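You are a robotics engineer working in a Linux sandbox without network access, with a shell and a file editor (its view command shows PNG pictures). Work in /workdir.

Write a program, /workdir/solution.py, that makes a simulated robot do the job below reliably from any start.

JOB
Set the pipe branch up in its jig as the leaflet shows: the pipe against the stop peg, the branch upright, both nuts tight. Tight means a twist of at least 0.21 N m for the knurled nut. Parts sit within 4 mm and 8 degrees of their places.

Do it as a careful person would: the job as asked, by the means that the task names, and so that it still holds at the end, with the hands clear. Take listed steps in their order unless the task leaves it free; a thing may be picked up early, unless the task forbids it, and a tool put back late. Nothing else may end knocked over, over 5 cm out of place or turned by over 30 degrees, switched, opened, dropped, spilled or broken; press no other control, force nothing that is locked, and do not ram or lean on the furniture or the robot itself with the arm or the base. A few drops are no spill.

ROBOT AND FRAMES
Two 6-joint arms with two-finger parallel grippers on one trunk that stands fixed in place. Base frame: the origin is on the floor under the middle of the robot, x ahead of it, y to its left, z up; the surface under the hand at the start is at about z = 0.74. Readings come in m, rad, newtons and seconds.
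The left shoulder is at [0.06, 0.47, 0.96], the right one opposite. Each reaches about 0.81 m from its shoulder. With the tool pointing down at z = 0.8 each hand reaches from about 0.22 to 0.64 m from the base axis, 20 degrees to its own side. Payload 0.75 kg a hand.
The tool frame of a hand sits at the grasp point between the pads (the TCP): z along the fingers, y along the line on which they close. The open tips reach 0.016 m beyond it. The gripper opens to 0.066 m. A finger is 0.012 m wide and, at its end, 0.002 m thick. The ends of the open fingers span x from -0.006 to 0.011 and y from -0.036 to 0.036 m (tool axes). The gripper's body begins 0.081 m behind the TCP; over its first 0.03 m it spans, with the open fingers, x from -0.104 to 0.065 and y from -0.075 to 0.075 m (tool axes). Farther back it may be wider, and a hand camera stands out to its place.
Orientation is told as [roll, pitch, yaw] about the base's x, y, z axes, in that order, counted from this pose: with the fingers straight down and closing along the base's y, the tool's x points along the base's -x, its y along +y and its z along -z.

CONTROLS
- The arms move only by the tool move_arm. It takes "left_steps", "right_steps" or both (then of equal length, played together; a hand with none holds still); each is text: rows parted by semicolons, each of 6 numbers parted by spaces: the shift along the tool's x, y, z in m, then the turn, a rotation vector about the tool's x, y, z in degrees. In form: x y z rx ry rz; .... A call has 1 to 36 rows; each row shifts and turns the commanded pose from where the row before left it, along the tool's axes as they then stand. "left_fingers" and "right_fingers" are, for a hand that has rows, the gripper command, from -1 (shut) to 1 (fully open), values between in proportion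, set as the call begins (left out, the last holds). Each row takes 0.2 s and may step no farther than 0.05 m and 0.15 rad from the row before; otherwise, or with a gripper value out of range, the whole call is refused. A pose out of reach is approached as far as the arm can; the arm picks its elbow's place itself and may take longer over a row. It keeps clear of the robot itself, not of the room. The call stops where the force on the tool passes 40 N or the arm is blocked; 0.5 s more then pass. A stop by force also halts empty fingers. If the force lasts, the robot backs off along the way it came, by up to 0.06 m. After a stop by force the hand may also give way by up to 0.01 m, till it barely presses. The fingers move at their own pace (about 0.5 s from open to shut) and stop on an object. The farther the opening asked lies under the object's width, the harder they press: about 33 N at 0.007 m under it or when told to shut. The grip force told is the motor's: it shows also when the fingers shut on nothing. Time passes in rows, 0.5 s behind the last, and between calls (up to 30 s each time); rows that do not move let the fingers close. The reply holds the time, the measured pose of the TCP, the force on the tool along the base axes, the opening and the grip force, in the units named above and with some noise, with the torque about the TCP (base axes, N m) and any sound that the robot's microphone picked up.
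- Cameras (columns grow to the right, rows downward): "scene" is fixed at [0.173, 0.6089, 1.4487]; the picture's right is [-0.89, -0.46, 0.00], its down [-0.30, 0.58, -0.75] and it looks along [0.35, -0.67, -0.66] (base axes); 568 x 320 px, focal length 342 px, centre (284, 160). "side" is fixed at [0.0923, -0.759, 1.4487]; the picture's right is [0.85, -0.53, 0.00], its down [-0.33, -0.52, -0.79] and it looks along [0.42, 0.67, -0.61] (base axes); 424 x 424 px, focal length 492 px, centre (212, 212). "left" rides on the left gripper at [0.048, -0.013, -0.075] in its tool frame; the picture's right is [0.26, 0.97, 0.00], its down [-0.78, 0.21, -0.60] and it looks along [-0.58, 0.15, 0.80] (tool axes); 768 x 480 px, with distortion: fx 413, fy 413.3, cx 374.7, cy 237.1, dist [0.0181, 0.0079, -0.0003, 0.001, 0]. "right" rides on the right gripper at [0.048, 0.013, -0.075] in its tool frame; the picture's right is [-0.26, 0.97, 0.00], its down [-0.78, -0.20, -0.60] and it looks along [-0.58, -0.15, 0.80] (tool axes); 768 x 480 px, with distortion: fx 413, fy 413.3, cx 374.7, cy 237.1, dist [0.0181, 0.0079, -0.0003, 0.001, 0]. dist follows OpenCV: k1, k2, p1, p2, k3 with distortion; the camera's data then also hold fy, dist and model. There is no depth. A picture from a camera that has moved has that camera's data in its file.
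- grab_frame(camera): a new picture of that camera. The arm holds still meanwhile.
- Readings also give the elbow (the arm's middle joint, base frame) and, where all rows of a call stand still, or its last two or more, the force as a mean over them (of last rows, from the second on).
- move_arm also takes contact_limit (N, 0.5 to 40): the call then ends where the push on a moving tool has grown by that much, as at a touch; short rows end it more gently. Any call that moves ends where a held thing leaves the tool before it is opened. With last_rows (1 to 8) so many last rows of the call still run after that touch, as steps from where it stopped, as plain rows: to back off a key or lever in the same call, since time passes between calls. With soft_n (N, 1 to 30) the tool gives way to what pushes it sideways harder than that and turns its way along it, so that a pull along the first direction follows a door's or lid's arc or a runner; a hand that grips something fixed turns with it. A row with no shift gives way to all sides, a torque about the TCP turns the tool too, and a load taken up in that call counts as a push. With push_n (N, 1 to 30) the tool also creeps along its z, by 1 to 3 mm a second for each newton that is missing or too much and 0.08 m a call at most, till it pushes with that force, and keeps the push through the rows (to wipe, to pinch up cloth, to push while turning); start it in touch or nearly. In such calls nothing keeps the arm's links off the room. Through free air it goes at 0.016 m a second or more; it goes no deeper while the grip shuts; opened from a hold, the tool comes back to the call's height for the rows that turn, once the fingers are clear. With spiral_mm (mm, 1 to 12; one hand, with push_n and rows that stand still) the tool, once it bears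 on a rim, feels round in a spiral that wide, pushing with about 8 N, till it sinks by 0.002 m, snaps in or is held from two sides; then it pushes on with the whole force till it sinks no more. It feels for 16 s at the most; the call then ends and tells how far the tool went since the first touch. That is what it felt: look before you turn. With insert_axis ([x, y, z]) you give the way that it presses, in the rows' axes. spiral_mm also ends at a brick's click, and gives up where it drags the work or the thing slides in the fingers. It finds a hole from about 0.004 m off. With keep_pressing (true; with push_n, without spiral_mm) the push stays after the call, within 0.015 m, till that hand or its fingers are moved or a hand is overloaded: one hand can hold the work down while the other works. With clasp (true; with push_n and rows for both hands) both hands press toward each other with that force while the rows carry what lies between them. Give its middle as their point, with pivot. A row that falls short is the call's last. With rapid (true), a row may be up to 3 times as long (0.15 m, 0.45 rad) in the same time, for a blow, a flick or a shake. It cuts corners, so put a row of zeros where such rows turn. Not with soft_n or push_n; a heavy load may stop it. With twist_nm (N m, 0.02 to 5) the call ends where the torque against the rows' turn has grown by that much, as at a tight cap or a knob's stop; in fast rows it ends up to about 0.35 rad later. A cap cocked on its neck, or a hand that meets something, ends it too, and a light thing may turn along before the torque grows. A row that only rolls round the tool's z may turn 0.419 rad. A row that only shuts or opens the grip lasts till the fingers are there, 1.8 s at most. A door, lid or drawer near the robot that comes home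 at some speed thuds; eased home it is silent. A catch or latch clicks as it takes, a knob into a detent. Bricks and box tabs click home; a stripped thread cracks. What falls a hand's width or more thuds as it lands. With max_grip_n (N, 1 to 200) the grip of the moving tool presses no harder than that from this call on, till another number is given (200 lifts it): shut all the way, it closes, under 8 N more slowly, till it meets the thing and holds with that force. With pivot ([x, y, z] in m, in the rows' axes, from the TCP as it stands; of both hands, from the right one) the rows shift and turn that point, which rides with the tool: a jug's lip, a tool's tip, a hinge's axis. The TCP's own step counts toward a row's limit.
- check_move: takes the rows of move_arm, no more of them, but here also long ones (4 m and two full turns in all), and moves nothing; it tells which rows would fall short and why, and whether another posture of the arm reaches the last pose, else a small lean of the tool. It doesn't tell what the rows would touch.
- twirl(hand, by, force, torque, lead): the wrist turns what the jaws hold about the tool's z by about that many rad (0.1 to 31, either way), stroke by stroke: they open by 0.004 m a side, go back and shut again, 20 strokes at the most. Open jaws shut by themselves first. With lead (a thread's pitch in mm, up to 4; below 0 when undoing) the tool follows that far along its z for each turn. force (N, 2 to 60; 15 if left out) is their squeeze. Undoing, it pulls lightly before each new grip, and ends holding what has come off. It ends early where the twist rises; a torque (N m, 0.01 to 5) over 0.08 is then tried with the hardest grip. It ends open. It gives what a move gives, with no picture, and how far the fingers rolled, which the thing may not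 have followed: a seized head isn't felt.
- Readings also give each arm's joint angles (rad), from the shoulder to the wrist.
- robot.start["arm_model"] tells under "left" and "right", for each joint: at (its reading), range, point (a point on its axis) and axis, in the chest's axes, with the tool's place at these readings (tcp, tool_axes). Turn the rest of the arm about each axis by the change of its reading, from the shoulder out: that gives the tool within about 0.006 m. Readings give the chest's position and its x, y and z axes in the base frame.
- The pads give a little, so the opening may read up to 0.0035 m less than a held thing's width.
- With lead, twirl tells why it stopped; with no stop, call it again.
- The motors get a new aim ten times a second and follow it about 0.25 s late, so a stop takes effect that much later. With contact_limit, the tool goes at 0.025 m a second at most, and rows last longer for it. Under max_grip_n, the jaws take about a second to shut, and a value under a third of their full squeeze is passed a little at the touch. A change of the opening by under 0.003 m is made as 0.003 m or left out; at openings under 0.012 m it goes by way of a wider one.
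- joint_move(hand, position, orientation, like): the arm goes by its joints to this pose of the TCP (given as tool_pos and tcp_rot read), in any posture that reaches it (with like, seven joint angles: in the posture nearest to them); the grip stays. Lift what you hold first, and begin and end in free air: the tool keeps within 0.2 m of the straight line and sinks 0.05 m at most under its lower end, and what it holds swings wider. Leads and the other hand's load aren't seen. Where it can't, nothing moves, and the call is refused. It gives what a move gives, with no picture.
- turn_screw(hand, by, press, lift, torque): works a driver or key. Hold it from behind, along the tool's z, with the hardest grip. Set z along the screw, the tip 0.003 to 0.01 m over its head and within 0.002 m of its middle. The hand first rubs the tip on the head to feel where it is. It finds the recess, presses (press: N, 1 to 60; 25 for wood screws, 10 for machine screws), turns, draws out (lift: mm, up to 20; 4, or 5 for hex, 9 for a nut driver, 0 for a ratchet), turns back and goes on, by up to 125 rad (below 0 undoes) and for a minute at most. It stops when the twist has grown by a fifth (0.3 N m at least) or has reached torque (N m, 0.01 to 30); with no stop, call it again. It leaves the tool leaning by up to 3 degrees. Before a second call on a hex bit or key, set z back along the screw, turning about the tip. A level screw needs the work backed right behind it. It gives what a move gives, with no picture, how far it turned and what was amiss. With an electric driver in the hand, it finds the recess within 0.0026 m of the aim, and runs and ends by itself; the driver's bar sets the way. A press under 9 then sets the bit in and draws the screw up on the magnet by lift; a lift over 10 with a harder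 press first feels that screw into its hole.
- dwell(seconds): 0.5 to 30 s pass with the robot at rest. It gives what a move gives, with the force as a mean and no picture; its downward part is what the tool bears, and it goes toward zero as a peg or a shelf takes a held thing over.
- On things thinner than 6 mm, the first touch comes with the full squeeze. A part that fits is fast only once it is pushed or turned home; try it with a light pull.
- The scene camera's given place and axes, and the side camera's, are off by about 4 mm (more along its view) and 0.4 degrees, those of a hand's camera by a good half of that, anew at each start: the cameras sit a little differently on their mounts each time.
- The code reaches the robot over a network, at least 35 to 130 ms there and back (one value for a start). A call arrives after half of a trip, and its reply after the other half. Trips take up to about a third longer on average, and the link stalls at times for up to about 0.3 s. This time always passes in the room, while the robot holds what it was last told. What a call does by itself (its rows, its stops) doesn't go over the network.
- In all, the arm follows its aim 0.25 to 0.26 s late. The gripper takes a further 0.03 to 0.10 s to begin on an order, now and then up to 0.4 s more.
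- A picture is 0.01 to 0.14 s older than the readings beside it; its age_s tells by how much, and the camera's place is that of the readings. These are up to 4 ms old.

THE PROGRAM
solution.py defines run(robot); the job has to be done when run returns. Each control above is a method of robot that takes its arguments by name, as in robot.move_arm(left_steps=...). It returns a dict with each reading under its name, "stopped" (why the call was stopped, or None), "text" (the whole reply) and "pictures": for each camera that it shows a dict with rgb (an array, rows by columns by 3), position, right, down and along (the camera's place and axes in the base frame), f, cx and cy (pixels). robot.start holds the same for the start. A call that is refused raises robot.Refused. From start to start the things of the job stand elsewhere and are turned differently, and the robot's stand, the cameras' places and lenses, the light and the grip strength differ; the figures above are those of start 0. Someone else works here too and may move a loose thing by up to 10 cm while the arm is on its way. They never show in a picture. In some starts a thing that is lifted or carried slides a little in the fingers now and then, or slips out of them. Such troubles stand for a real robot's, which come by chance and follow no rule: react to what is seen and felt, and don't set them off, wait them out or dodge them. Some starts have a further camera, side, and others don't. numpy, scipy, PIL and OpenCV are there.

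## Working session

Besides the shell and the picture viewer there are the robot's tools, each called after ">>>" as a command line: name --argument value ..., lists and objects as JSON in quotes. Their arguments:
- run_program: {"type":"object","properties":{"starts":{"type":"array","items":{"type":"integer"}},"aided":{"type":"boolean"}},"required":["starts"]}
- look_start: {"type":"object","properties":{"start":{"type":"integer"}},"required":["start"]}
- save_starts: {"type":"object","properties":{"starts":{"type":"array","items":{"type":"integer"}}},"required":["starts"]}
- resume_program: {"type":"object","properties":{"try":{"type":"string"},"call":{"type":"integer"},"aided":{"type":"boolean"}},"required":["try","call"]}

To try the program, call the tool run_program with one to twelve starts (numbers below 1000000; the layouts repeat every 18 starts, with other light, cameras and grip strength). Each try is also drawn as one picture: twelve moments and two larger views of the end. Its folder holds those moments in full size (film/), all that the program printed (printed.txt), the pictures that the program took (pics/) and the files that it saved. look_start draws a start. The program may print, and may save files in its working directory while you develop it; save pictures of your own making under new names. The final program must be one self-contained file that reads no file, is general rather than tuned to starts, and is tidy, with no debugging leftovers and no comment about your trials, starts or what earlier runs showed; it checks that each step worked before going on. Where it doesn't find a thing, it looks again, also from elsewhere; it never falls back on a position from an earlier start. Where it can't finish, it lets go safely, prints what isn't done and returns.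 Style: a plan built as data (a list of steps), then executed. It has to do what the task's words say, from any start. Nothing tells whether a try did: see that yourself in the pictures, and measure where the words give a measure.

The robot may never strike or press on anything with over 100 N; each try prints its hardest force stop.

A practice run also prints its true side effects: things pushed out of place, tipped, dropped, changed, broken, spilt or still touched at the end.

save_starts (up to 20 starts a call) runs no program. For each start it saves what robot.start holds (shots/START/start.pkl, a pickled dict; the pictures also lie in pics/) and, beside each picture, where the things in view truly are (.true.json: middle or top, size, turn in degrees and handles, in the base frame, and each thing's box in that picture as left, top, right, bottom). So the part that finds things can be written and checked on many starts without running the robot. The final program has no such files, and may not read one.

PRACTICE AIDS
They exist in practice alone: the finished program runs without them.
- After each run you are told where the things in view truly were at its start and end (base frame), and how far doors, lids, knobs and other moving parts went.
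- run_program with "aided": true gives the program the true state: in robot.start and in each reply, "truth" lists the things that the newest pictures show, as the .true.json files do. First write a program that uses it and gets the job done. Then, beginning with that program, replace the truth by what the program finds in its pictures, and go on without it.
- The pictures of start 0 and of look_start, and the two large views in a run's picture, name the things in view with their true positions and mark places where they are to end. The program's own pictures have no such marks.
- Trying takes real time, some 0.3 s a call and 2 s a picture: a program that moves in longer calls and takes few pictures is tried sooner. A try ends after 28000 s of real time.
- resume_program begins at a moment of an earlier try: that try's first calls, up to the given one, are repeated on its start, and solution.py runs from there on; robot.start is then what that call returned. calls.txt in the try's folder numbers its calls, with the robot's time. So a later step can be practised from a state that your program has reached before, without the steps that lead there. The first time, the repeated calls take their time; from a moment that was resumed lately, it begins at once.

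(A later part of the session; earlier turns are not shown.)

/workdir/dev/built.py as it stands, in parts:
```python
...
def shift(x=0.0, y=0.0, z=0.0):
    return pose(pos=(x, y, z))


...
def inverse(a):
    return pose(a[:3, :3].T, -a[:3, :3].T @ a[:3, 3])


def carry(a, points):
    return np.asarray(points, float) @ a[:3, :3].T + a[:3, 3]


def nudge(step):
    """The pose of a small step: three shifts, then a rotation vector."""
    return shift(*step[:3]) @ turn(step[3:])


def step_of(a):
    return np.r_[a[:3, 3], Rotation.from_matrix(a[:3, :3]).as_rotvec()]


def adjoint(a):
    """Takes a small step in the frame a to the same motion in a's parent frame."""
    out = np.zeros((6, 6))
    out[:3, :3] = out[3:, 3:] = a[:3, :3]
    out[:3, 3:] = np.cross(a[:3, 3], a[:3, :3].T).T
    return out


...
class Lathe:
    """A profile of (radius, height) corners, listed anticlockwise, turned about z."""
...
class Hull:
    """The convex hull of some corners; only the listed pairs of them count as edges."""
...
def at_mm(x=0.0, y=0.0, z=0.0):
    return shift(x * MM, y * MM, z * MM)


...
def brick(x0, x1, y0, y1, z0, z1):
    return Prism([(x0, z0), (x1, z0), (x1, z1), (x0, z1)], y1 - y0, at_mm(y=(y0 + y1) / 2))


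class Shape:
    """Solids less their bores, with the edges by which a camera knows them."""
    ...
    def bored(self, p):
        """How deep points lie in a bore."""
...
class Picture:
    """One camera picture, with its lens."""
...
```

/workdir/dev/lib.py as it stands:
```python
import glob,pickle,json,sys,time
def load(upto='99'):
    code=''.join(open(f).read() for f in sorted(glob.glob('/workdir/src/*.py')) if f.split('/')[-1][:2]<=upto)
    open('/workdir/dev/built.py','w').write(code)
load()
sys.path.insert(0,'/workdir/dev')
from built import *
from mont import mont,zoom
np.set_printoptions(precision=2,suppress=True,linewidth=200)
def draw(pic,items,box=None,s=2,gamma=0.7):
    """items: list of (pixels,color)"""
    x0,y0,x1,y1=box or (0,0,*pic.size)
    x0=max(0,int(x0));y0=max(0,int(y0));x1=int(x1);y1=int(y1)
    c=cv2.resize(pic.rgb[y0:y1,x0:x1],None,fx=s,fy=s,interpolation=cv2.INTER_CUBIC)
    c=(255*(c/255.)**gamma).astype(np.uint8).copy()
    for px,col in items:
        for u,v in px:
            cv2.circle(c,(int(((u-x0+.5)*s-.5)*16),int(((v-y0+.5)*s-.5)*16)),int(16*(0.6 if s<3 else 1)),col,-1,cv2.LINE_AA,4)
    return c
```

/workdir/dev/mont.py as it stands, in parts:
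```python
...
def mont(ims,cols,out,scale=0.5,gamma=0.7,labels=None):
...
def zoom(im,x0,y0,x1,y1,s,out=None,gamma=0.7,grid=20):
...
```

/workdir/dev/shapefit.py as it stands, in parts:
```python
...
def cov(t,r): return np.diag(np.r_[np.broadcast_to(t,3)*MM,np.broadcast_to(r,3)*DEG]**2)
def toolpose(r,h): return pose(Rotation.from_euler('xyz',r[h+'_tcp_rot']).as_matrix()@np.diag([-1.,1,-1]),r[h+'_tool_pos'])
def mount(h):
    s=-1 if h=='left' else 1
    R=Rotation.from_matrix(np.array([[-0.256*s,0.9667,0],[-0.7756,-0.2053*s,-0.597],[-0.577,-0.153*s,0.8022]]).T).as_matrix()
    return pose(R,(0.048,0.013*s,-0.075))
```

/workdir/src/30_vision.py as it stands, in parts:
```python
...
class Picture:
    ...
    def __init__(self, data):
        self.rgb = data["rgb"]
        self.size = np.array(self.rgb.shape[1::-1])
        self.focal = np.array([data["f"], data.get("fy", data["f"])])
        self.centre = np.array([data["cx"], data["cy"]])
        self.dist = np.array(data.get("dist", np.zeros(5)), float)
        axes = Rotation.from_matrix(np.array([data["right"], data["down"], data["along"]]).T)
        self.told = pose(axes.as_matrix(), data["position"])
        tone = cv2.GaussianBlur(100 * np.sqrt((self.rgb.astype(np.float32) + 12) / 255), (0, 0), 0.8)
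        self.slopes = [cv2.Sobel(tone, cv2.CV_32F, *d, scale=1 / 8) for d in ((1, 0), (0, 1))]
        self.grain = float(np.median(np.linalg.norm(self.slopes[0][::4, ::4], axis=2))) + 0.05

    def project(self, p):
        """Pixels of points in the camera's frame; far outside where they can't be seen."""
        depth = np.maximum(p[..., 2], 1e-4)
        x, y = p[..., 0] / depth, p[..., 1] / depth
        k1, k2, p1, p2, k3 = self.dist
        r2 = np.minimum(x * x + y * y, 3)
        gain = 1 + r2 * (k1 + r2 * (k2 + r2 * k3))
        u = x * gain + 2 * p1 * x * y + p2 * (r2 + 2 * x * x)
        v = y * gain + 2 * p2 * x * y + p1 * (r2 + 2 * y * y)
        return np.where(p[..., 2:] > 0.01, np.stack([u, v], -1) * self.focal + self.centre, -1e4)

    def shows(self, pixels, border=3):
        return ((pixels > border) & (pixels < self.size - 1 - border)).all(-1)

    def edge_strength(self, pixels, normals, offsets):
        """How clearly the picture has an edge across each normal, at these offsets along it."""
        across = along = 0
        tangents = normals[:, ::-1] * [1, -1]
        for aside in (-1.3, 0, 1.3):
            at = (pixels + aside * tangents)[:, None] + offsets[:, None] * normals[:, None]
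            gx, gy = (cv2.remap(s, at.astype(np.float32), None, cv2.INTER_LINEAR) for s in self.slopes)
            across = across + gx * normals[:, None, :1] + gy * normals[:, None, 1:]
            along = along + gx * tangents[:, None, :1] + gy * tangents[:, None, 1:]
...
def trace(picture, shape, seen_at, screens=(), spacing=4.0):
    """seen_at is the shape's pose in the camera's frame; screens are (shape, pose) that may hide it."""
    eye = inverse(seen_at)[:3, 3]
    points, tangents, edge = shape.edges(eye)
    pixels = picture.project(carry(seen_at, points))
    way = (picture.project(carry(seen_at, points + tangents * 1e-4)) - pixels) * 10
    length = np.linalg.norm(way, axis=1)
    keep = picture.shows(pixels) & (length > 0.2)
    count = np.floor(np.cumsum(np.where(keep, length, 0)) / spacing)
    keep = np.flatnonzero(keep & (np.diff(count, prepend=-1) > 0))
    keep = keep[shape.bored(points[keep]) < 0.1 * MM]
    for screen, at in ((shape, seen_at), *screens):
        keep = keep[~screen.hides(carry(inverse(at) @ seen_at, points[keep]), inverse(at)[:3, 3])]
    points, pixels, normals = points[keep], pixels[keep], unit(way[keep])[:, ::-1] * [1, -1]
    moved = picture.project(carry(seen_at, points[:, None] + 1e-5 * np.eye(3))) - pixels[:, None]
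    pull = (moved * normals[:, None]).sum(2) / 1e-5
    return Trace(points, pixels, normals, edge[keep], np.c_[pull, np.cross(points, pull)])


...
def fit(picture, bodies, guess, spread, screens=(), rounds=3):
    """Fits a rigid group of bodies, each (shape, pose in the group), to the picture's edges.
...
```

View /workdir/start0/pics/000_scene.png

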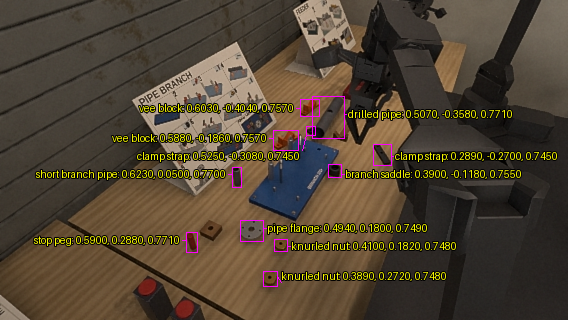

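```bash
cd /workdir && cat dev/e1.py; ls v shots/0 shots/0/pics; cat shots/0/pics/*scene*.true.json | head -c 5000; python -c "
import pickle
s=pickle.load(open('shots/0/start.pkl','rb'))
print(s.keys()); print(s['text'][:3000] if 'text' in s else None); print(s['arm_model'])"
```

```text
import pickle
def run(robot):
    log=[]
    cmd={h:pose(robot.start,h) for h in('left','right')}
    def go(h,P,line=False,**k):
        path=jrows(h,cmd[h],P)
        for i in range(0,len(path)-1,36):
            seg=path[i:i+37]
            r=robot.move_arm(**{h+'_steps':'; '.join(rows(a,b,n=1) for a,b in zip(seg,seg[1:]))},**k)
        cmd[h]=P
        if r['stopped']: print('stopped',r['stopped'])
        return r
    def shot(h,r,name):
        g=robot.grab_frame(camera=h)
        log.append((h,cmd[h],{a:b for a,b in r.items() if a not in('pictures',)},g['pictures'][h],g.get('truth'),name))
    go('right',E([0.35,-0.3,1.05]))
    go('left',E([0.38,0.08,1.03]))
    R=rz(np.pi/2)@ry(-np.radians(90-24))@R0
    go('right',T(R,[0.38+0.013,-0.14,1.07]))
    for yaw,f in((0,1),(-90,1),(90,1),(90,-0.25),(0,-1)):
        r=go('left',E([0.38,0.08,1.03],0,0,yaw),left_fingers=f);shot('right',r,'hand')
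    go('left',E([0.38,0.3,0.95]))
    go('right',E([0.35,-0.3,1.05]))
    for f in():
        r=robot.move_arm(left_steps='0 0 0 0 0 0',right_steps='0 0 0 0 0 0',left_fingers=f,right_fingers=f)
        shot('right',r,'own');shot('left',r,'own');print(f,r['left_gripper_width'],r['right_gripper_width'],r['left_finger_force'],r['time'])
    pickle.dump(log,open('log.pkl','wb'))
shots/0:
pics
start.pkl

shots/0/pics:
000_left.json
000_left.png
000_left.true.json
000_right.json
000_right.png
000_right.true.json
000_scene.json
000_scene.png
000_scene.true.json
000_side.json
000_side.png
000_side.true.json

v:
a.png
b.png
scene0.png
scene1.png
side0.png
side1.png
{"time_s": 0.0, "things": [{"name": "vee block", "centre": [0.588, -0.186, 0.757], "size": [0.024, 0.092, 0.034], "yaw": 160.0, "tilt": 0, "foot_top_z": [0.74, 0.774], "box": [273, 130, 298, 150]}, {"name": "clamp strap", "centre": [0.525, -0.308, 0.745], "size": [0.022, 0.091, 0.01], "yaw": -27.0, "tilt": 0, "foot_top_z": [0.74, 0.75], "box": [306, 126, 315, 135]}, {"name": "vee block", "centre": [0.603, -0.404, 0.757], "size": [0.024, 0.092, 0.034], "yaw": 170.0, "tilt": 0, "foot_top_z": [0.74, 0.774], "box": [300, 99, 319, 116]}, {"name": "clamp strap", "centre": [0.289, -0.27, 0.745], "size": [0.022, 0.091, 0.01], "yaw": -141.0, "tilt": 0, "foot_top_z": [0.74, 0.75], "box": [373, 144, 391, 165]}, {"name": "drilled pipe", "centre": [0.507, -0.358, 0.771], "size": [0.24, 0.042, 0.042], "yaw": -85.0, "tilt": 5, "foot_top_z": [0.739, 0.802], "box": [312, 96, 344, 138]}, {"name": "stop peg", "centre": [0.59, 0.288, 0.771], "size": [0.016, 0.016, 0.062], "yaw": -12.0, "tilt": 0, "foot_top_z": [0.74, 0.802], "box": [186, 232, 197, 252]}, {"name": "branch saddle", "centre": [0.39, -0.118, 0.755], "size": [0.034, 0.034, 0.03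], "yaw": -84.0, "tilt": 0, "foot_top_z": [0.74, 0.77], "box": [328, 164, 341, 177]}, {"name": "short branch pipe", "centre": [0.623, 0.05, 0.77], "size": [0.021, 0.021, 0.06], "yaw": -110.0, "tilt": 0, "foot_top_z": [0.74, 0.8], "box": [232, 167, 241, 187]}, {"name": "pipe flange", "centre": [0.494, 0.18, 0.749], "size": [0.058, 0.058, 0.018], "yaw": -118.0, "tilt": 0, "foot_top_z": [0.74, 0.758], "box": [240, 220, 263, 241]}, {"name": "knurled nut", "centre": [0.41, 0.182, 0.748], "size": [0.03, 0.03, 0.016], "yaw": -35.0, "tilt": 0, "foot_top_z": [0.74, 0.756], "box": [274, 239, 287, 251]}, {"name": "knurled nut", "centre": [0.389, 0.272, 0.748], "size": [0.03, 0.03, 0.016], "yaw": 98.0, "tilt": 0, "foot_top_z": [0.74, 0.756], "box": [263, 271, 277, 286]}]}dict_keys(['stopped', 'text', 'time', 'left_tool_pos', 'left_tcp_rot', 'left_force', 'left_moment', 'left_gripper_width', 'left_finger_force', 'left_joint angles', 'left_elbow', 'right_tool_pos', 'right_tcp_rot', 'right_force', 'right_moment', 'right_gripper_width', 'right_finger_force', 'right_joint angles', 'right_elbow', 'chest position', 'chest axes', 'pictures', 'arm_model'])
time: 0.0
left_tool_pos: [0.2791, 0.0786, 1.0773]
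left_tcp_rot: [0.012, 0.005, 0.0]
left_force: [-0.8, 0.4, 0.8]
left_moment: [-0.02, 0.0, 0.0]
left_gripper_width: 0.066
left_finger_force: 0.1
left_joint angles: [1.059, 0.34, 0.0, 1.051, 0.0, 1.765, 1.059]
left_elbow: [0.1359, 0.3342, 1.2229]
right_tool_pos: [0.2812, -0.2149, 1.1243]
right_tcp_rot: [-0.005, 0.002, 0.002]
right_force: [0.7, -0.4, -0.5]
right_moment: [0.0, -0.01, 0.0]
right_gripper_width: 0.066
right_finger_force: 0.1
right_joint angles: [0.857, -0.047, 0.0, 1.412, -0.002, 1.784, 0.853]
right_elbow: [0.09, -0.4358, 1.2619]
chest position: [0.0, -0.0, 0.9599]
chest axes: [[1.0, 0.0004, 0.0], [-0.0004, 1.0, 0.0], [0.0, 0.0, 1.0]]
{'left': {'at': [1.06029, 0.33964, 0.0, 1.05016, 0.00017, 1.76488, 1.05872], 'range': [[-3.05433, 3.05433], [-1.81514, 1.22173], [0.0, 0.0], [0.03491, 3.10669], [-3.05433, 3.05433], [-1.8326, 2.19911], [-3.05433, 3.05433]], 'point': [[0.06, 0.47, -0.0481], [0.06, 0.47, 0.0], [0.06, 0.47, 0.0], [0.1363, 0.3338, 0.263], [0.2324, 0.1622, 0.299], [0.2805, 0.0763, 0.317], [0.2798, 0.0775, 0.2123]], 'axis': [[0.0, 0.0, -1.0], [0.8725, 0.4886, 0.0], [0.0, 0.0, 0.0], [0.8725, 0.4886, 0.0], [-0.4806, 0.8582, -0.18], [0.8725, 0.4886, -0.0002], [0.0066, -0.0114, 0.9999]], 'slides': [False, False, False, False, False, False, False], 'tcp': [0.2792, 0.0786, 0.1173], 'tool_axes': [[-1.0, 0.0008, 0.0059], [0.0008, 0.9999, 0.0114], [-0.0059, 0.0114, -0.9999]]}, 'right': {'at': [0.85678, -0.04765, 0.0, 1.4118, -0.00122, 1.7839, 0.85364], 'range': [[-3.05433, 3.05433], [-1.81514, 1.22173], [0.0, 0.0], [0.03491, 3.10669], [-3.05433, 3.05433], [-1.8326, 2.19911], [-3.05433, 3.05433]], 'point': [[0.06, -0.47, -0.048], [0.06, -0.47, 0.0], [0.06, -0.47, 0.0], [0.0896, -0.4358, 0.3025], [0.2178, -0.2879, 0.3435], [0.2819, -0.2139, 0.3641], [0.2815, -0.2145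, 0.2593]], 'axis': [[0.0, 0.0, 1.0], [-0.7557, 0.6549, 0.0], [0.0, 0.0, 0.0], [-0.7557, 0.6549, 0.0], [0.6409, 0.7396, 0.2052], [-0.7556, 0.6551, -0.0012], [-0.0033, -0.0055, -1.0]], 'slides': [False, False, False, False, False, False, False], 'tcp': [0.2813, -0.215, 0.1643], 'tool_axes': [[-1.0, -0.0021, 0.0025], [-0.0021, 1.0, -0.0055], [-0.0025, -0.0055, -1.0]]}}
```

```bash
cd /workdir && ls pics runs/003_start0/pics runs/005_start0/pics | head -60; cat > /tmp/a.py <<'E'
import sys; sys.path.insert(0,'/workdir/dev')
from shapefit import *
L=pickle.load(open('/workdir/runs/006_start0/log.pkl','rb'))
print(len(L),[ (l[0][0]) for l in L])
mont([l[3]['rgb'] for l in L[:32]],6,'/workdir/v/a.png',0.33)
E
python /tmp/a.py
```

```text
pics:

runs/003_start0/pics:
000_left.json
000_left.png
000_right.json
000_right.png
000_scene.json
000_scene.png
000_side.json
000_side.png
003_right.json
003_right.png
006_right.json
006_right.png
008_right.json
008_right.png
010_right.json
010_right.png
012_right.json
012_right.png
014_right.json
014_right.png
017_right.json
017_right.png
019_right.json
019_right.png
021_right.json
021_right.png
024_right.json
024_right.png

runs/005_start0/pics:
000_left.json
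000_left.png
000_right.json
000_right.png
000_scene.json
000_scene.png
000_side.json
000_side.png
32 ['r', 'r', 'r', 'r', 'r', 'r', 'r', 'r', 'r', 'r', 'r', 'r', 'r', 'r', 'r', 'r', 'l', 'l', 'l', 'l', 'l', 'l', 'l', 'l', 'l', 'l', 'l', 'l', 'l', 'l', 'l', 'l']
```

View /workdir/v/a.png

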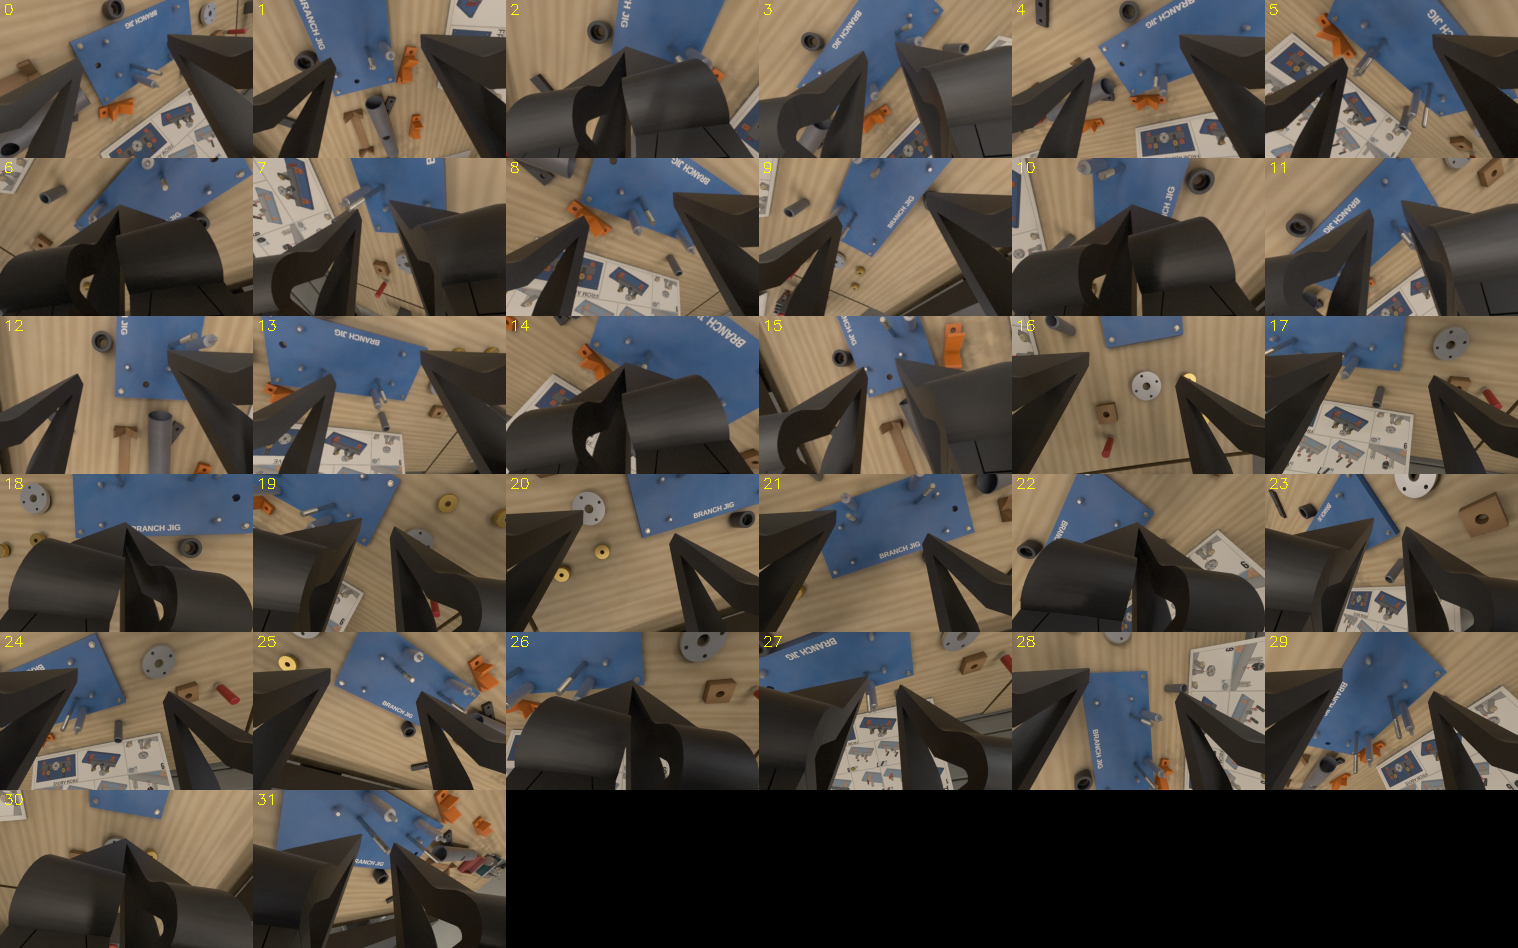

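```bash
cd /workdir && cat > /tmp/a.py <<'E'
import sys; sys.path.insert(0,'/workdir/dev')
from shapefit import *
L=pickle.load(open('/workdir/runs/009_start8/log.pkl','rb'))
print([(l[0][0],round(l[2][l[0]+'_gripper_width'],4),l[5]) for l in L])
R=[l for l in L if l[0]=='right' and l[5]=='own']
mont([zoom(R[k][3]['rgb'],0,0,768,480,1,gamma=0.6,grid=50) for k in (0,2,4,6)],2,'/workdir/v/a.png',1,1)
E
python /tmp/a.py
```

```text
[('r', 0.066, 'hand'), ('r', 0.066, 'hand'), ('r', 0.066, 'hand'), ('r', 0.066, 'hand'), ('r', 0.066, 'hand'), ('r', 0.066, 'own'), ('l', 0.066, 'own'), ('r', 0.0581, 'own'), ('l', 0.0581, 'own'), ('r', 0.0428, 'own'), ('l', 0.0428, 'own'), ('r', 0.033, 'own'), ('l', 0.033, 'own'), ('r', 0.0231, 'own'), ('l', 0.0231, 'own'), ('r', 0.0129, 'own'), ('l', 0.0129, 'own'), ('r', 0.0, 'own'), ('l', 0.0, 'own')]
```

View /workdir/v/a.png

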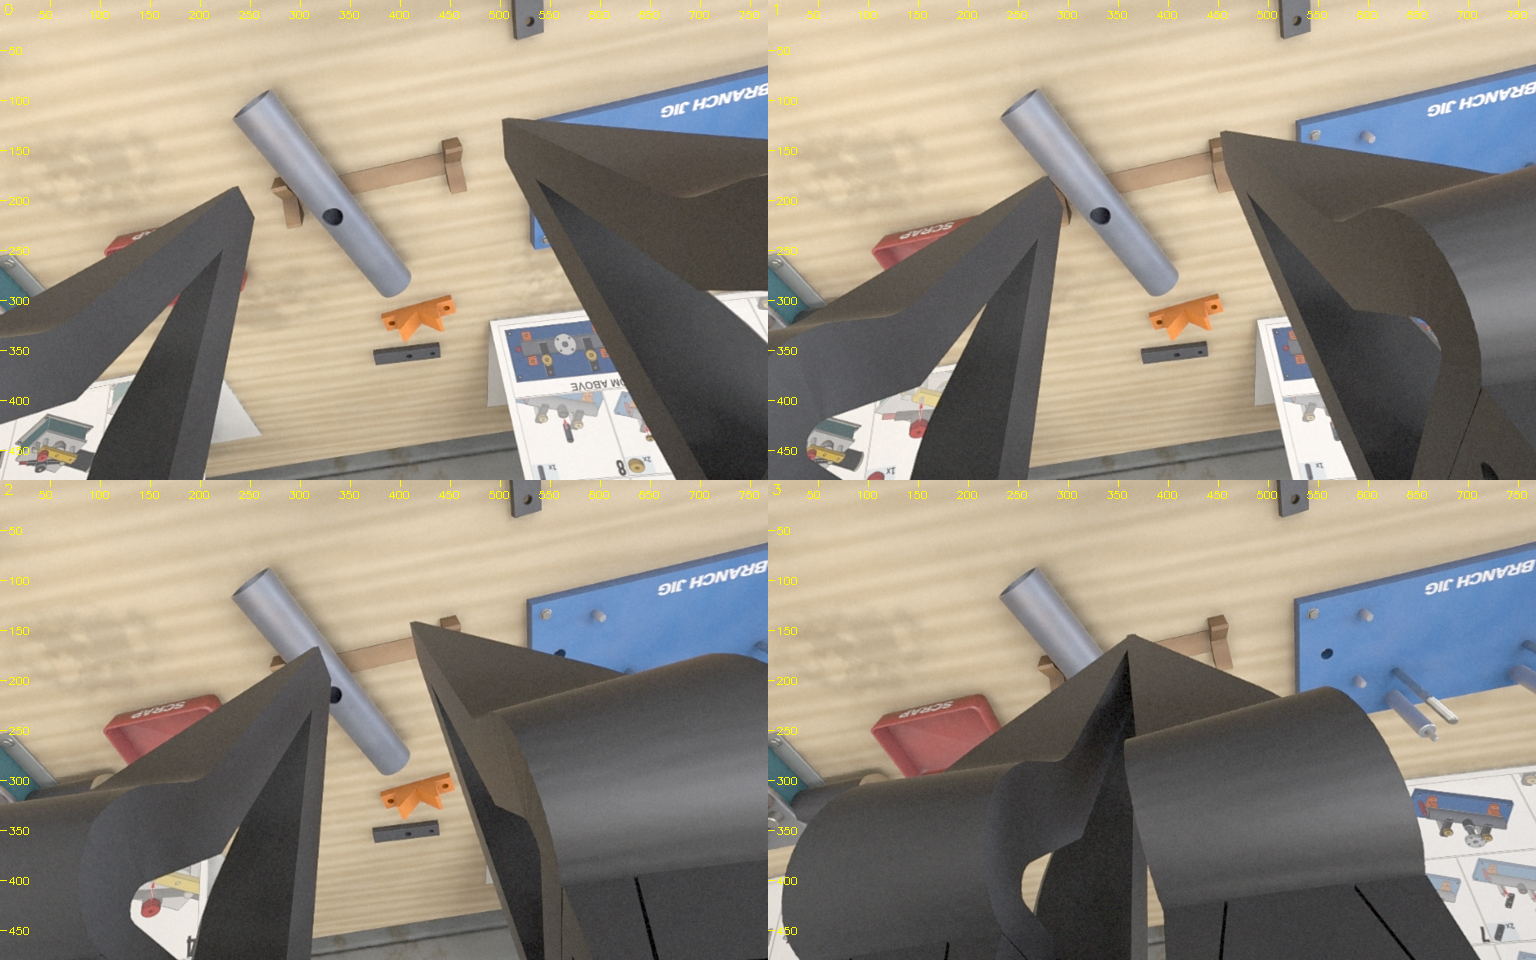

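```bash
cd /workdir && cat > dev/mask.py <<'E'
from shapefit import *
def finger_hulls(cx=17,cz=-55,r=11,ya=6.5,yb=27):
    tip=[(-0.8,0,15.8),(9.2,0,15.8),(-0.8,1.7,15.8),(9.2,1.7,15.8),(19.9,6,-40),(19.9,27.7,-40),(-20.5,5.5,-40),(-20.5,27.7,-40)]
    a=np.linspace(0,2*np.pi,16,endpoint=False)
    bul=[(cx+r*np.cos(t),y,cz+r*np.sin(t)) for t in a for y in(ya,yb)]
    base=[(x,y,z) for x in(-26,20) for y in(ya,yb) for z in(-40,-80)]
    return [np.array(c)*MM for c in(tip,bul,base)]
def polys(pic,M,w,hulls):
    out=[]
    for s in(1,-1):
        for c in hulls:
            p=carry(inverse(M),(c+[0,w/2,0])*[1,s,1])
            px=p[:,:2]/np.maximum(p[:,2:],0.003)*pic.focal*1.004+pic.centre
            out.append(cv2.convexHull(px.astype(np.float32))[:,0])
    return out
if __name__=='__main__':
    L=pickle.load(open('/workdir/runs/009_start8/log.pkl','rb'))
    import fitfinger2 as F
    ims=[]
    for h,ks in(('right',(0,2,4,6)),('left',(1,5))):
        R=[l for l in L if l[0]==h and l[5]=='own']
        M=F.calib(Picture(R[0][3]),h,0.066)
        for k in ks:
            pic=Picture(R[k][3]);im=(255*(pic.rgb/255.)**0.6).astype(np.uint8).copy()
            for p in polys(pic,M,R[k][2][h+'_gripper_width'],finger_hulls(*map(float,sys.argv[1:]))): cv2.polylines(im,[np.rint(p).astype(np.int32)],True,(0,255,0),1)
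            ims.append(im)
    mont(ims,2,'/workdir/v/a.png',0.8,1)
E
cat > dev/fitfinger2.py <<'E'
from shapefit import *
def fingers(w):
    S=[]
    for s in(1,-1):
        c=[(9.2,0,15.8),(-0.8,0,15.8),(9.2,1.7,15.8),(-0.8,1.7,15.8),(17,4.4,-25),(17,20.7,-25),(-15.2,4.0,-25),(-15.2,20.7,-25)]
        S.append(Hull([(x,s*(y+w*500-0.1),z) for x,y,z in c],[(0,1),(0,4),(2,5),(1,6)]))
    return Shape(S)
def calib(pic,h,w):
    f=fit(pic,[(fingers(w),np.eye(4))],inverse(mount(h)),cov(2.5,0.25))
    return inverse(f.at)
E
cd dev && python mask.py
```

```text
(no output)
```

View /workdir/v/a.png

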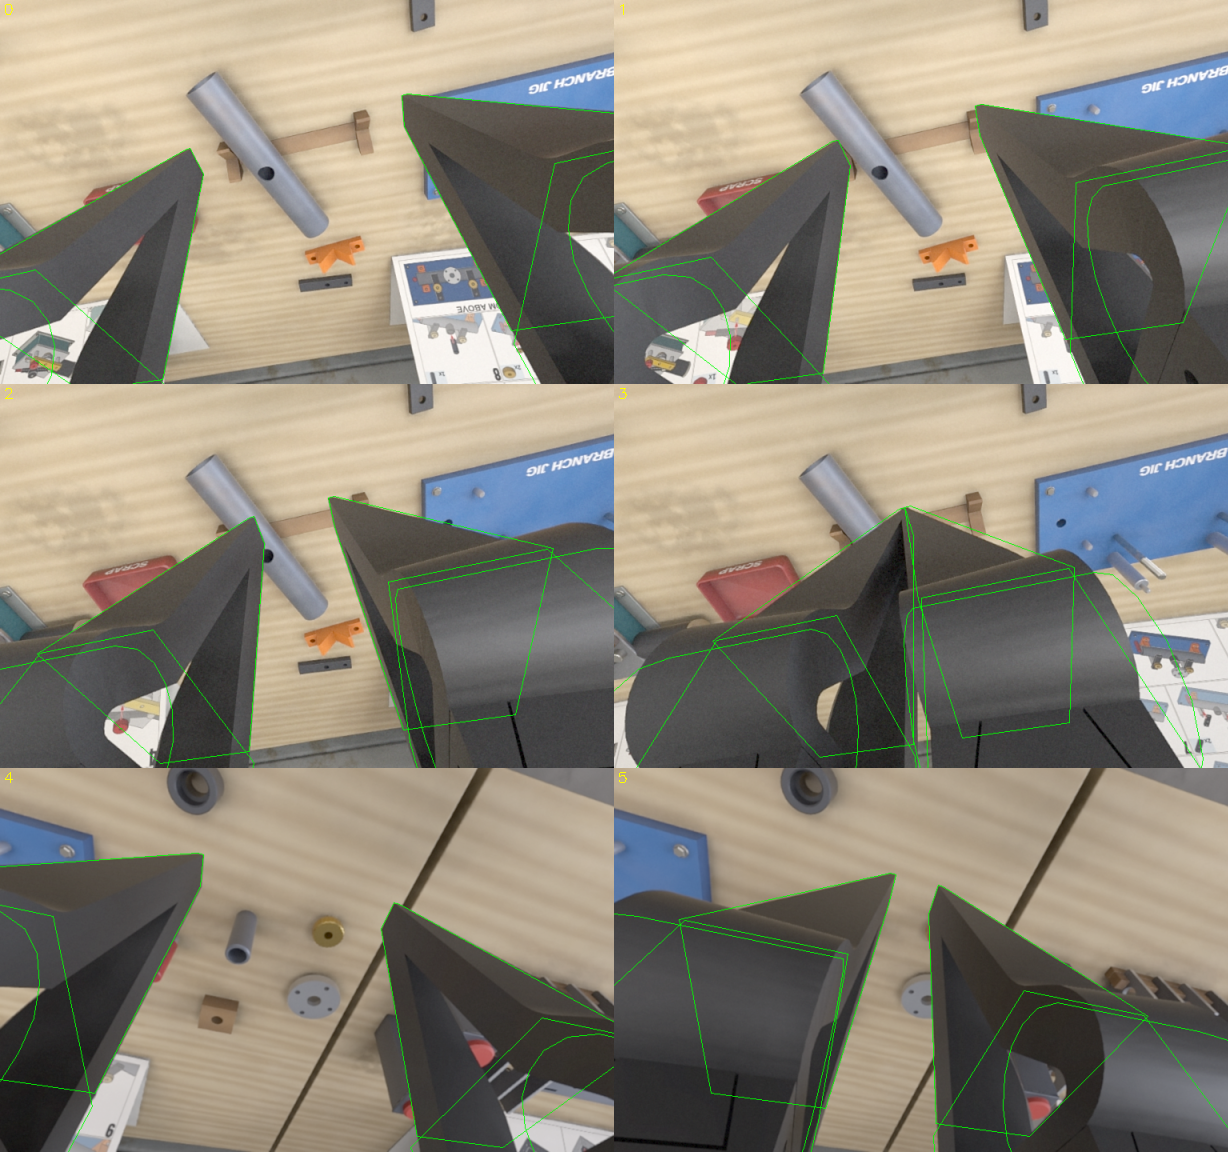

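```bash
cd /workdir/dev && cat > /tmp/a.py <<'E'
import sys; sys.path.insert(0,'/workdir/dev')
from mask import *
import fitfinger2 as F
L=pickle.load(open('/workdir/runs/009_start8/log.pkl','rb'))
R=[l for l in L if l[0]=='right' and l[5]=='own']
pic=Picture(R[0][3]);M=F.calib(pic,'right',0.066)
# silhouette points of the bulge: (opening index, side, pixel)
pts=[(6,1,(357,262)),(6,1,(560,208)),(6,1,(590,215)),(6,1,(630,275)),(6,1,(650,350)),(6,1,(652,392)),(4,1,(720,173)),(4,1,(600,200)),(6,-1,(120,303)),(6,-1,(60,325)),(6,-1,(20,380)),(6,-1,(14,420)),(4,-1,(30,318))]
from scipy.optimize import least_squares
def res(x):
    out=[]
    for k,s,px in pts:
        P=polys(pic,M,R[k][2]['right_gripper_width'],finger_hulls(*x)[1:2])[0 if s==1 else 1]
        out.append(cv2.pointPolygonTest(P,px,True))
    return np.r_[out,(x-[15,-54,13,6.5,26])*0.3]
r=least_squares(res,[15,-54,13,6.5,26],diff_step=1e-2);print(r.x,r.fun)
E
python /tmp/a.py
```

```text
[ 18.29 -49.62   9.77   5.78  25.82] [-0.01  0.56  1.   -1.52  0.16  0.79 -2.36  1.08  1.65  2.18 -0.29 -0.59 -2.46  0.99  1.31 -0.97 -0.22 -0.06]
```

```bash
cd /workdir && python - <<'E'
import re
p='src/30_vision.py';s=open(p).read()
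s=s.replace('''        self.grain = float(np.median(np.linalg.norm(self.slopes[0][::4, ::4], axis=2))) + 0.05
''','''        self.grain = float(np.median(np.linalg.norm(self.slopes[0][::4, ::4], axis=2))) + 0.05
        self.fingers = []
        self.open_view = np.ones(self.rgb.shape[:2], np.uint8)

    def cover(self, hulls, seen_at):
        """Notes the hand's own fingers, convex solids whose frame lies at seen_at before the camera."""
        for hull in hulls:
            self.fingers.append(hull.faces @ inverse(seen_at))
            p = carry(seen_at, hull.corners)
            pixels = p[:, :2] / np.maximum(p[:, 2:], 3 * MM) * self.focal + self.centre
            cv2.fillConvexPoly(self.open_view, cv2.convexHull(np.rint(pixels).astype(np.int32)), 0)
        self.open_view = cv2.erode(self.open_view, np.ones((7, 7), np.uint8))

    def sees(self, p):
        """Which points in the camera's frame are in the picture and not behind a finger."""
        seen = self.shows(self.project(p))
        for faces in self.fingers:
            rate = p @ faces[:, :3].T + 1e-12
            reach = (0.6 * MM - faces[:, 3]) / rate
            enter = np.where(rate < 0, reach, 0).max(1)
            leave = np.where(rate > 0, reach, 1).min(1)
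            seen &= enter > np.minimum(leave, 1)
        return seen
''')
s=s.replace('''    keep = keep[shape.bored(points[keep]) < 0.1 * MM]
''','''    keep = keep[picture.sees(carry(seen_at, points[keep])) & (shape.bored(points[keep]) < 0.1 * MM)]
''')
open(p,'w').write(s)
E
cat > dev/pm.py <<'E'
# parametric models for fitting
from shapefit import *
import fitfinger2 as F
def finger_solids(w):
    tip=[(9.2,0,15.8),(-0.8,0,15.8),(9.2,1.7,15.8),(-0.8,1.7,15.8),(19.9,6,-40),(19.9,27.7,-40),(-20.5,5.5,-40),(-20.5,27.7,-40)]
    a=np.linspace(0,2*np.pi,12,endpoint=False)
    bul=[(18.3+10.3*np.cos(t),y,-49.6+10.3*np.sin(t)) for t in a for y in(5.8,26)]
    base=[(x,y,z) for x in(-26,21) for y in(6,26) for z in(-40,-80)]
    return [Hull([(x,s*(y+w*500),z) for x,y,z in c]) for s in(1,-1) for c in(tip,bul,base)]
def loadlog(f):
    L=pickle.load(open(f'/workdir/runs/{f}/log.pkl','rb'));n=int(f.split('start')[1])
    s=pickle.load(open(f'/workdir/shots/{n}/start.pkl','rb'));M={};out=[]
    for h in('left','right'):
        H=np.linalg.inv(cov(2.5,0.25));b=np.zeros(6);g=inverse(mount(h))
        for d,w in [(s['pictures'][h],0.066)]+[(l[3],l[2][h+'_gripper_width']) for l in L if l[0]==h][:8]:
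            if w<0.02: continue
            ft=fit(Picture(d),[(F.fingers(w),np.eye(4))],g,cov(2.5,0.25));H+=ft.info;b+=ft.pull
        M[h]=inverse(g@nudge(np.linalg.solve(H,b)))
    for l in L:
        h=l[0];pic=Picture(l[3]);w=l[2][h+'_gripper_width'];pic.cover(finger_solids(w),inverse(M[h]))
        out.append(dict(pic=pic,h=h,M=M[h],tool=toolpose(l[2],h),q=np.delete(l[2][h+'_joint angles'],2),cmd=l[1],truth=l[4],name=l[5] if len(l)>5 else None,r=l[2],start=n))
    return out
JIG=dict(hx=74,hy=160,th=15,bx=62.5,by=148.5,br=5,bh=2,px=-14.5,py=-133,pr=6,ax=-14,dx=37.5,dy=102,dr=4,dh=11,dt=13.5,dr2=2.5,sx=23.5,sy=62.5,sr=4,sh=90,st=92,sr2=2.5,tx=56.5,tr=8,tz=63.6,nr=3,nh=75,nt=77,nr2=2)
def jig(p,a=None):
    S=[brick(-p['hx'],p['hx'],-p['hy'],p['hy'],-p['th'],0)]
    for s in(1,-1):
        for t in(1,-1):
            S.append(rod(p['br'],0,p['bh'],at_mm(t*p['bx'],s*p['by']),rings=[2]))
            S.append(Lathe([(0,0),(p['dr'],0),(p['dr'],p['dh']),(p['dr2'],p['dt']),(0,p['dt'])],at_mm(p['ax']+t*p['dx'],s*p['dy']),rings=[1,3]))
        S.append(Lathe([(0,0),(p['sr'],0),(p['sr'],p['sh']),(p['sr2'],p['st']),(0,p['st'])],at_mm(p['sx'],s*p['sy']),rings=[1,3]))
        S.append(Lathe([(0,0),(p['tr'],0),(p['tr'],p['tz']),(p['nr'],p['tz']),(p['nr'],p['nh']),(p['nr2'],p['nt']),(0,p['nt'])],at_mm(p['tx'],s*p['sy']),rings=[1,2,5]))
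    return Shape(S,[rod(p['pr'],-15,0,at_mm(p['px'],p['py']),rings=[2])])
OFF={0:(0,0),2:(.05,.05),3:(.05,.05),8:(.05,.05),12:(0,.05)}
def plate(n): return shift(0.486+OFF[n][0],-0.06+OFF[n][1],0.755)
E
cat > /tmp/a.py <<'E'
import sys; sys.path.insert(0,'/workdir/dev')
from pm import *
J=jig(JIG);ims=[]
O=loadlog('006_start0')
for o in O:
    cam=o['tool']@o['M'];g=inverse(cam)@plate(0)
    A=adjoint(inverse(plate(0))@o['tool']@shift(z=-0.08))
    t0=time.time();f=fit(o['pic'],[(J,np.eye(4))],g,A@cov(5,2.5)@A.T)
    T=plate(0)@inverse(f.at)@inverse(o['M'])
    print(o['h'][0],f.count,round(f.support,2),round(f.score),step_of(inverse(o['tool'])@T)*[1e3,1e3,1e3,57.3,57.3,57.3],round(time.time()-t0,2))
    ims.append(draw(o['pic'],[(trace(o['pic'],J,g).pixels,(255,255,0)),(trace(o['pic'],J,f.at).pixels,(255,0,0))],s=1,gamma=1))
mont(ims[:12],3,'/workdir/v/a.png',0.66)
E
python /tmp/a.py
```

```text
r 609 0.4 253 [ 3.26 -3.75 -6.81  0.87  1.28 -3.14] 0.1
r 363 0.49 176 [-0.41  4.83 -5.93  0.51 -1.58 -2.61] 0.06
r 138 0.65 77 [-2.98  1.51 -6.52  1.84 -0.86 -2.83] 0.04
r 390 0.47 192 [-0.49  1.05 -7.47  1.56 -0.35 -2.53] 0.07
r 476 0.52 230 [-0.01 -3.73 -8.    1.58 -0.29 -2.35] 0.08
r 620 0.42 296 [ 4.4  -3.21 -3.71  1.62 -0.08 -3.19] 0.1
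r 382 0.44 190 [ 6.89  0.98 -6.34 -1.2   0.04 -2.6 ] 0.08
r 349 0.5 177 [ 0.58 -1.8  -5.91  1.2   0.72 -2.64] 0.05
r 494 0.5 247 [ 4.11 -6.19 -5.52  0.2   0.9  -2.97] 0.07
r 400 0.5 195 [ 7.31  0.67 -6.8  -1.14  0.28 -2.8 ] 0.06
r 255 0.49 114 [ 5.37 -0.98 -5.77 -0.58  1.45 -2.98] 0.05
r 395 0.6 160 [ 3.18  1.49 -3.62  1.2  -0.91 -3.16] 0.06
r 385 0.49 182 [-2.42 -1.2  -6.16  1.4  -0.82 -2.91] 0.07
r 625 0.49 287 [ 3.87 -0.06 -7.73  1.41  0.46 -2.85] 0.1
r 184 0.55 115 [ 3.21 -6.11 -5.63  0.91  0.67 -2.63] 0.05
r 293 0.48 155 [-3.01  3.9  -5.58  1.32 -1.36 -2.39] 0.06
l 200 0.66 93 [-3.75  6.37 -3.6  -1.41 -3.67  1.49] 0.05
l 372 0.54 233 [-0.01  8.98 -3.97 -3.43 -0.22  1.13] 0.07
l 408 0.55 210 [ 4.86 -4.88 -8.72  2.93  2.17  0.8 ] 0.07
l 427 0.46 215 [-0.65  9.82 -3.46 -3.33 -0.75  1.39] 0.08
l 276 0.63 112 [ 0.27 -8.13 -3.83  1.95 -1.38  2.49] 0.06
l 613 0.53 318 [ 5.35 -3.51 -5.47  3.17 -0.12  1.51] 0.1
l 224 0.57 99 [ 8.81  3.42 -4.52 -2.72  2.59 -0.35] 0.05
l 237 0.61 106 [ 8.5   3.57 -2.99 -1.85  3.97  0.27] 0.05
l 548 0.53 241 [ 4.16  9.47 -4.14 -3.41  1.26  1.12] 0.08
l 622 0.52 326 [ 8.13 -6.13 -4.79  2.78  1.67  0.42] 0.1
l 372 0.46 202 [ 0.89  8.56 -2.52 -3.61  0.44  1.25] 0.08
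l 362 0.53 203 [ 1.76  6.09 -4.8  -3.02 -1.55  1.82] 0.08
l 618 0.46 308 [11.31  1.1  -7.24 -2.01  3.15 -0.85] 0.12
l 747 0.53 421 [ 7.05  4.64 -2.33 -2.79  1.7   1.63] 0.12
l 131 0.6 58 [-7.37 -1.17 -5.62  0.89 -3.56  0.09] 0.05
l 671 0.3 194 [ 1.95 -1.24 -9.25  1.69 -0.74  1.34] 0.12
```

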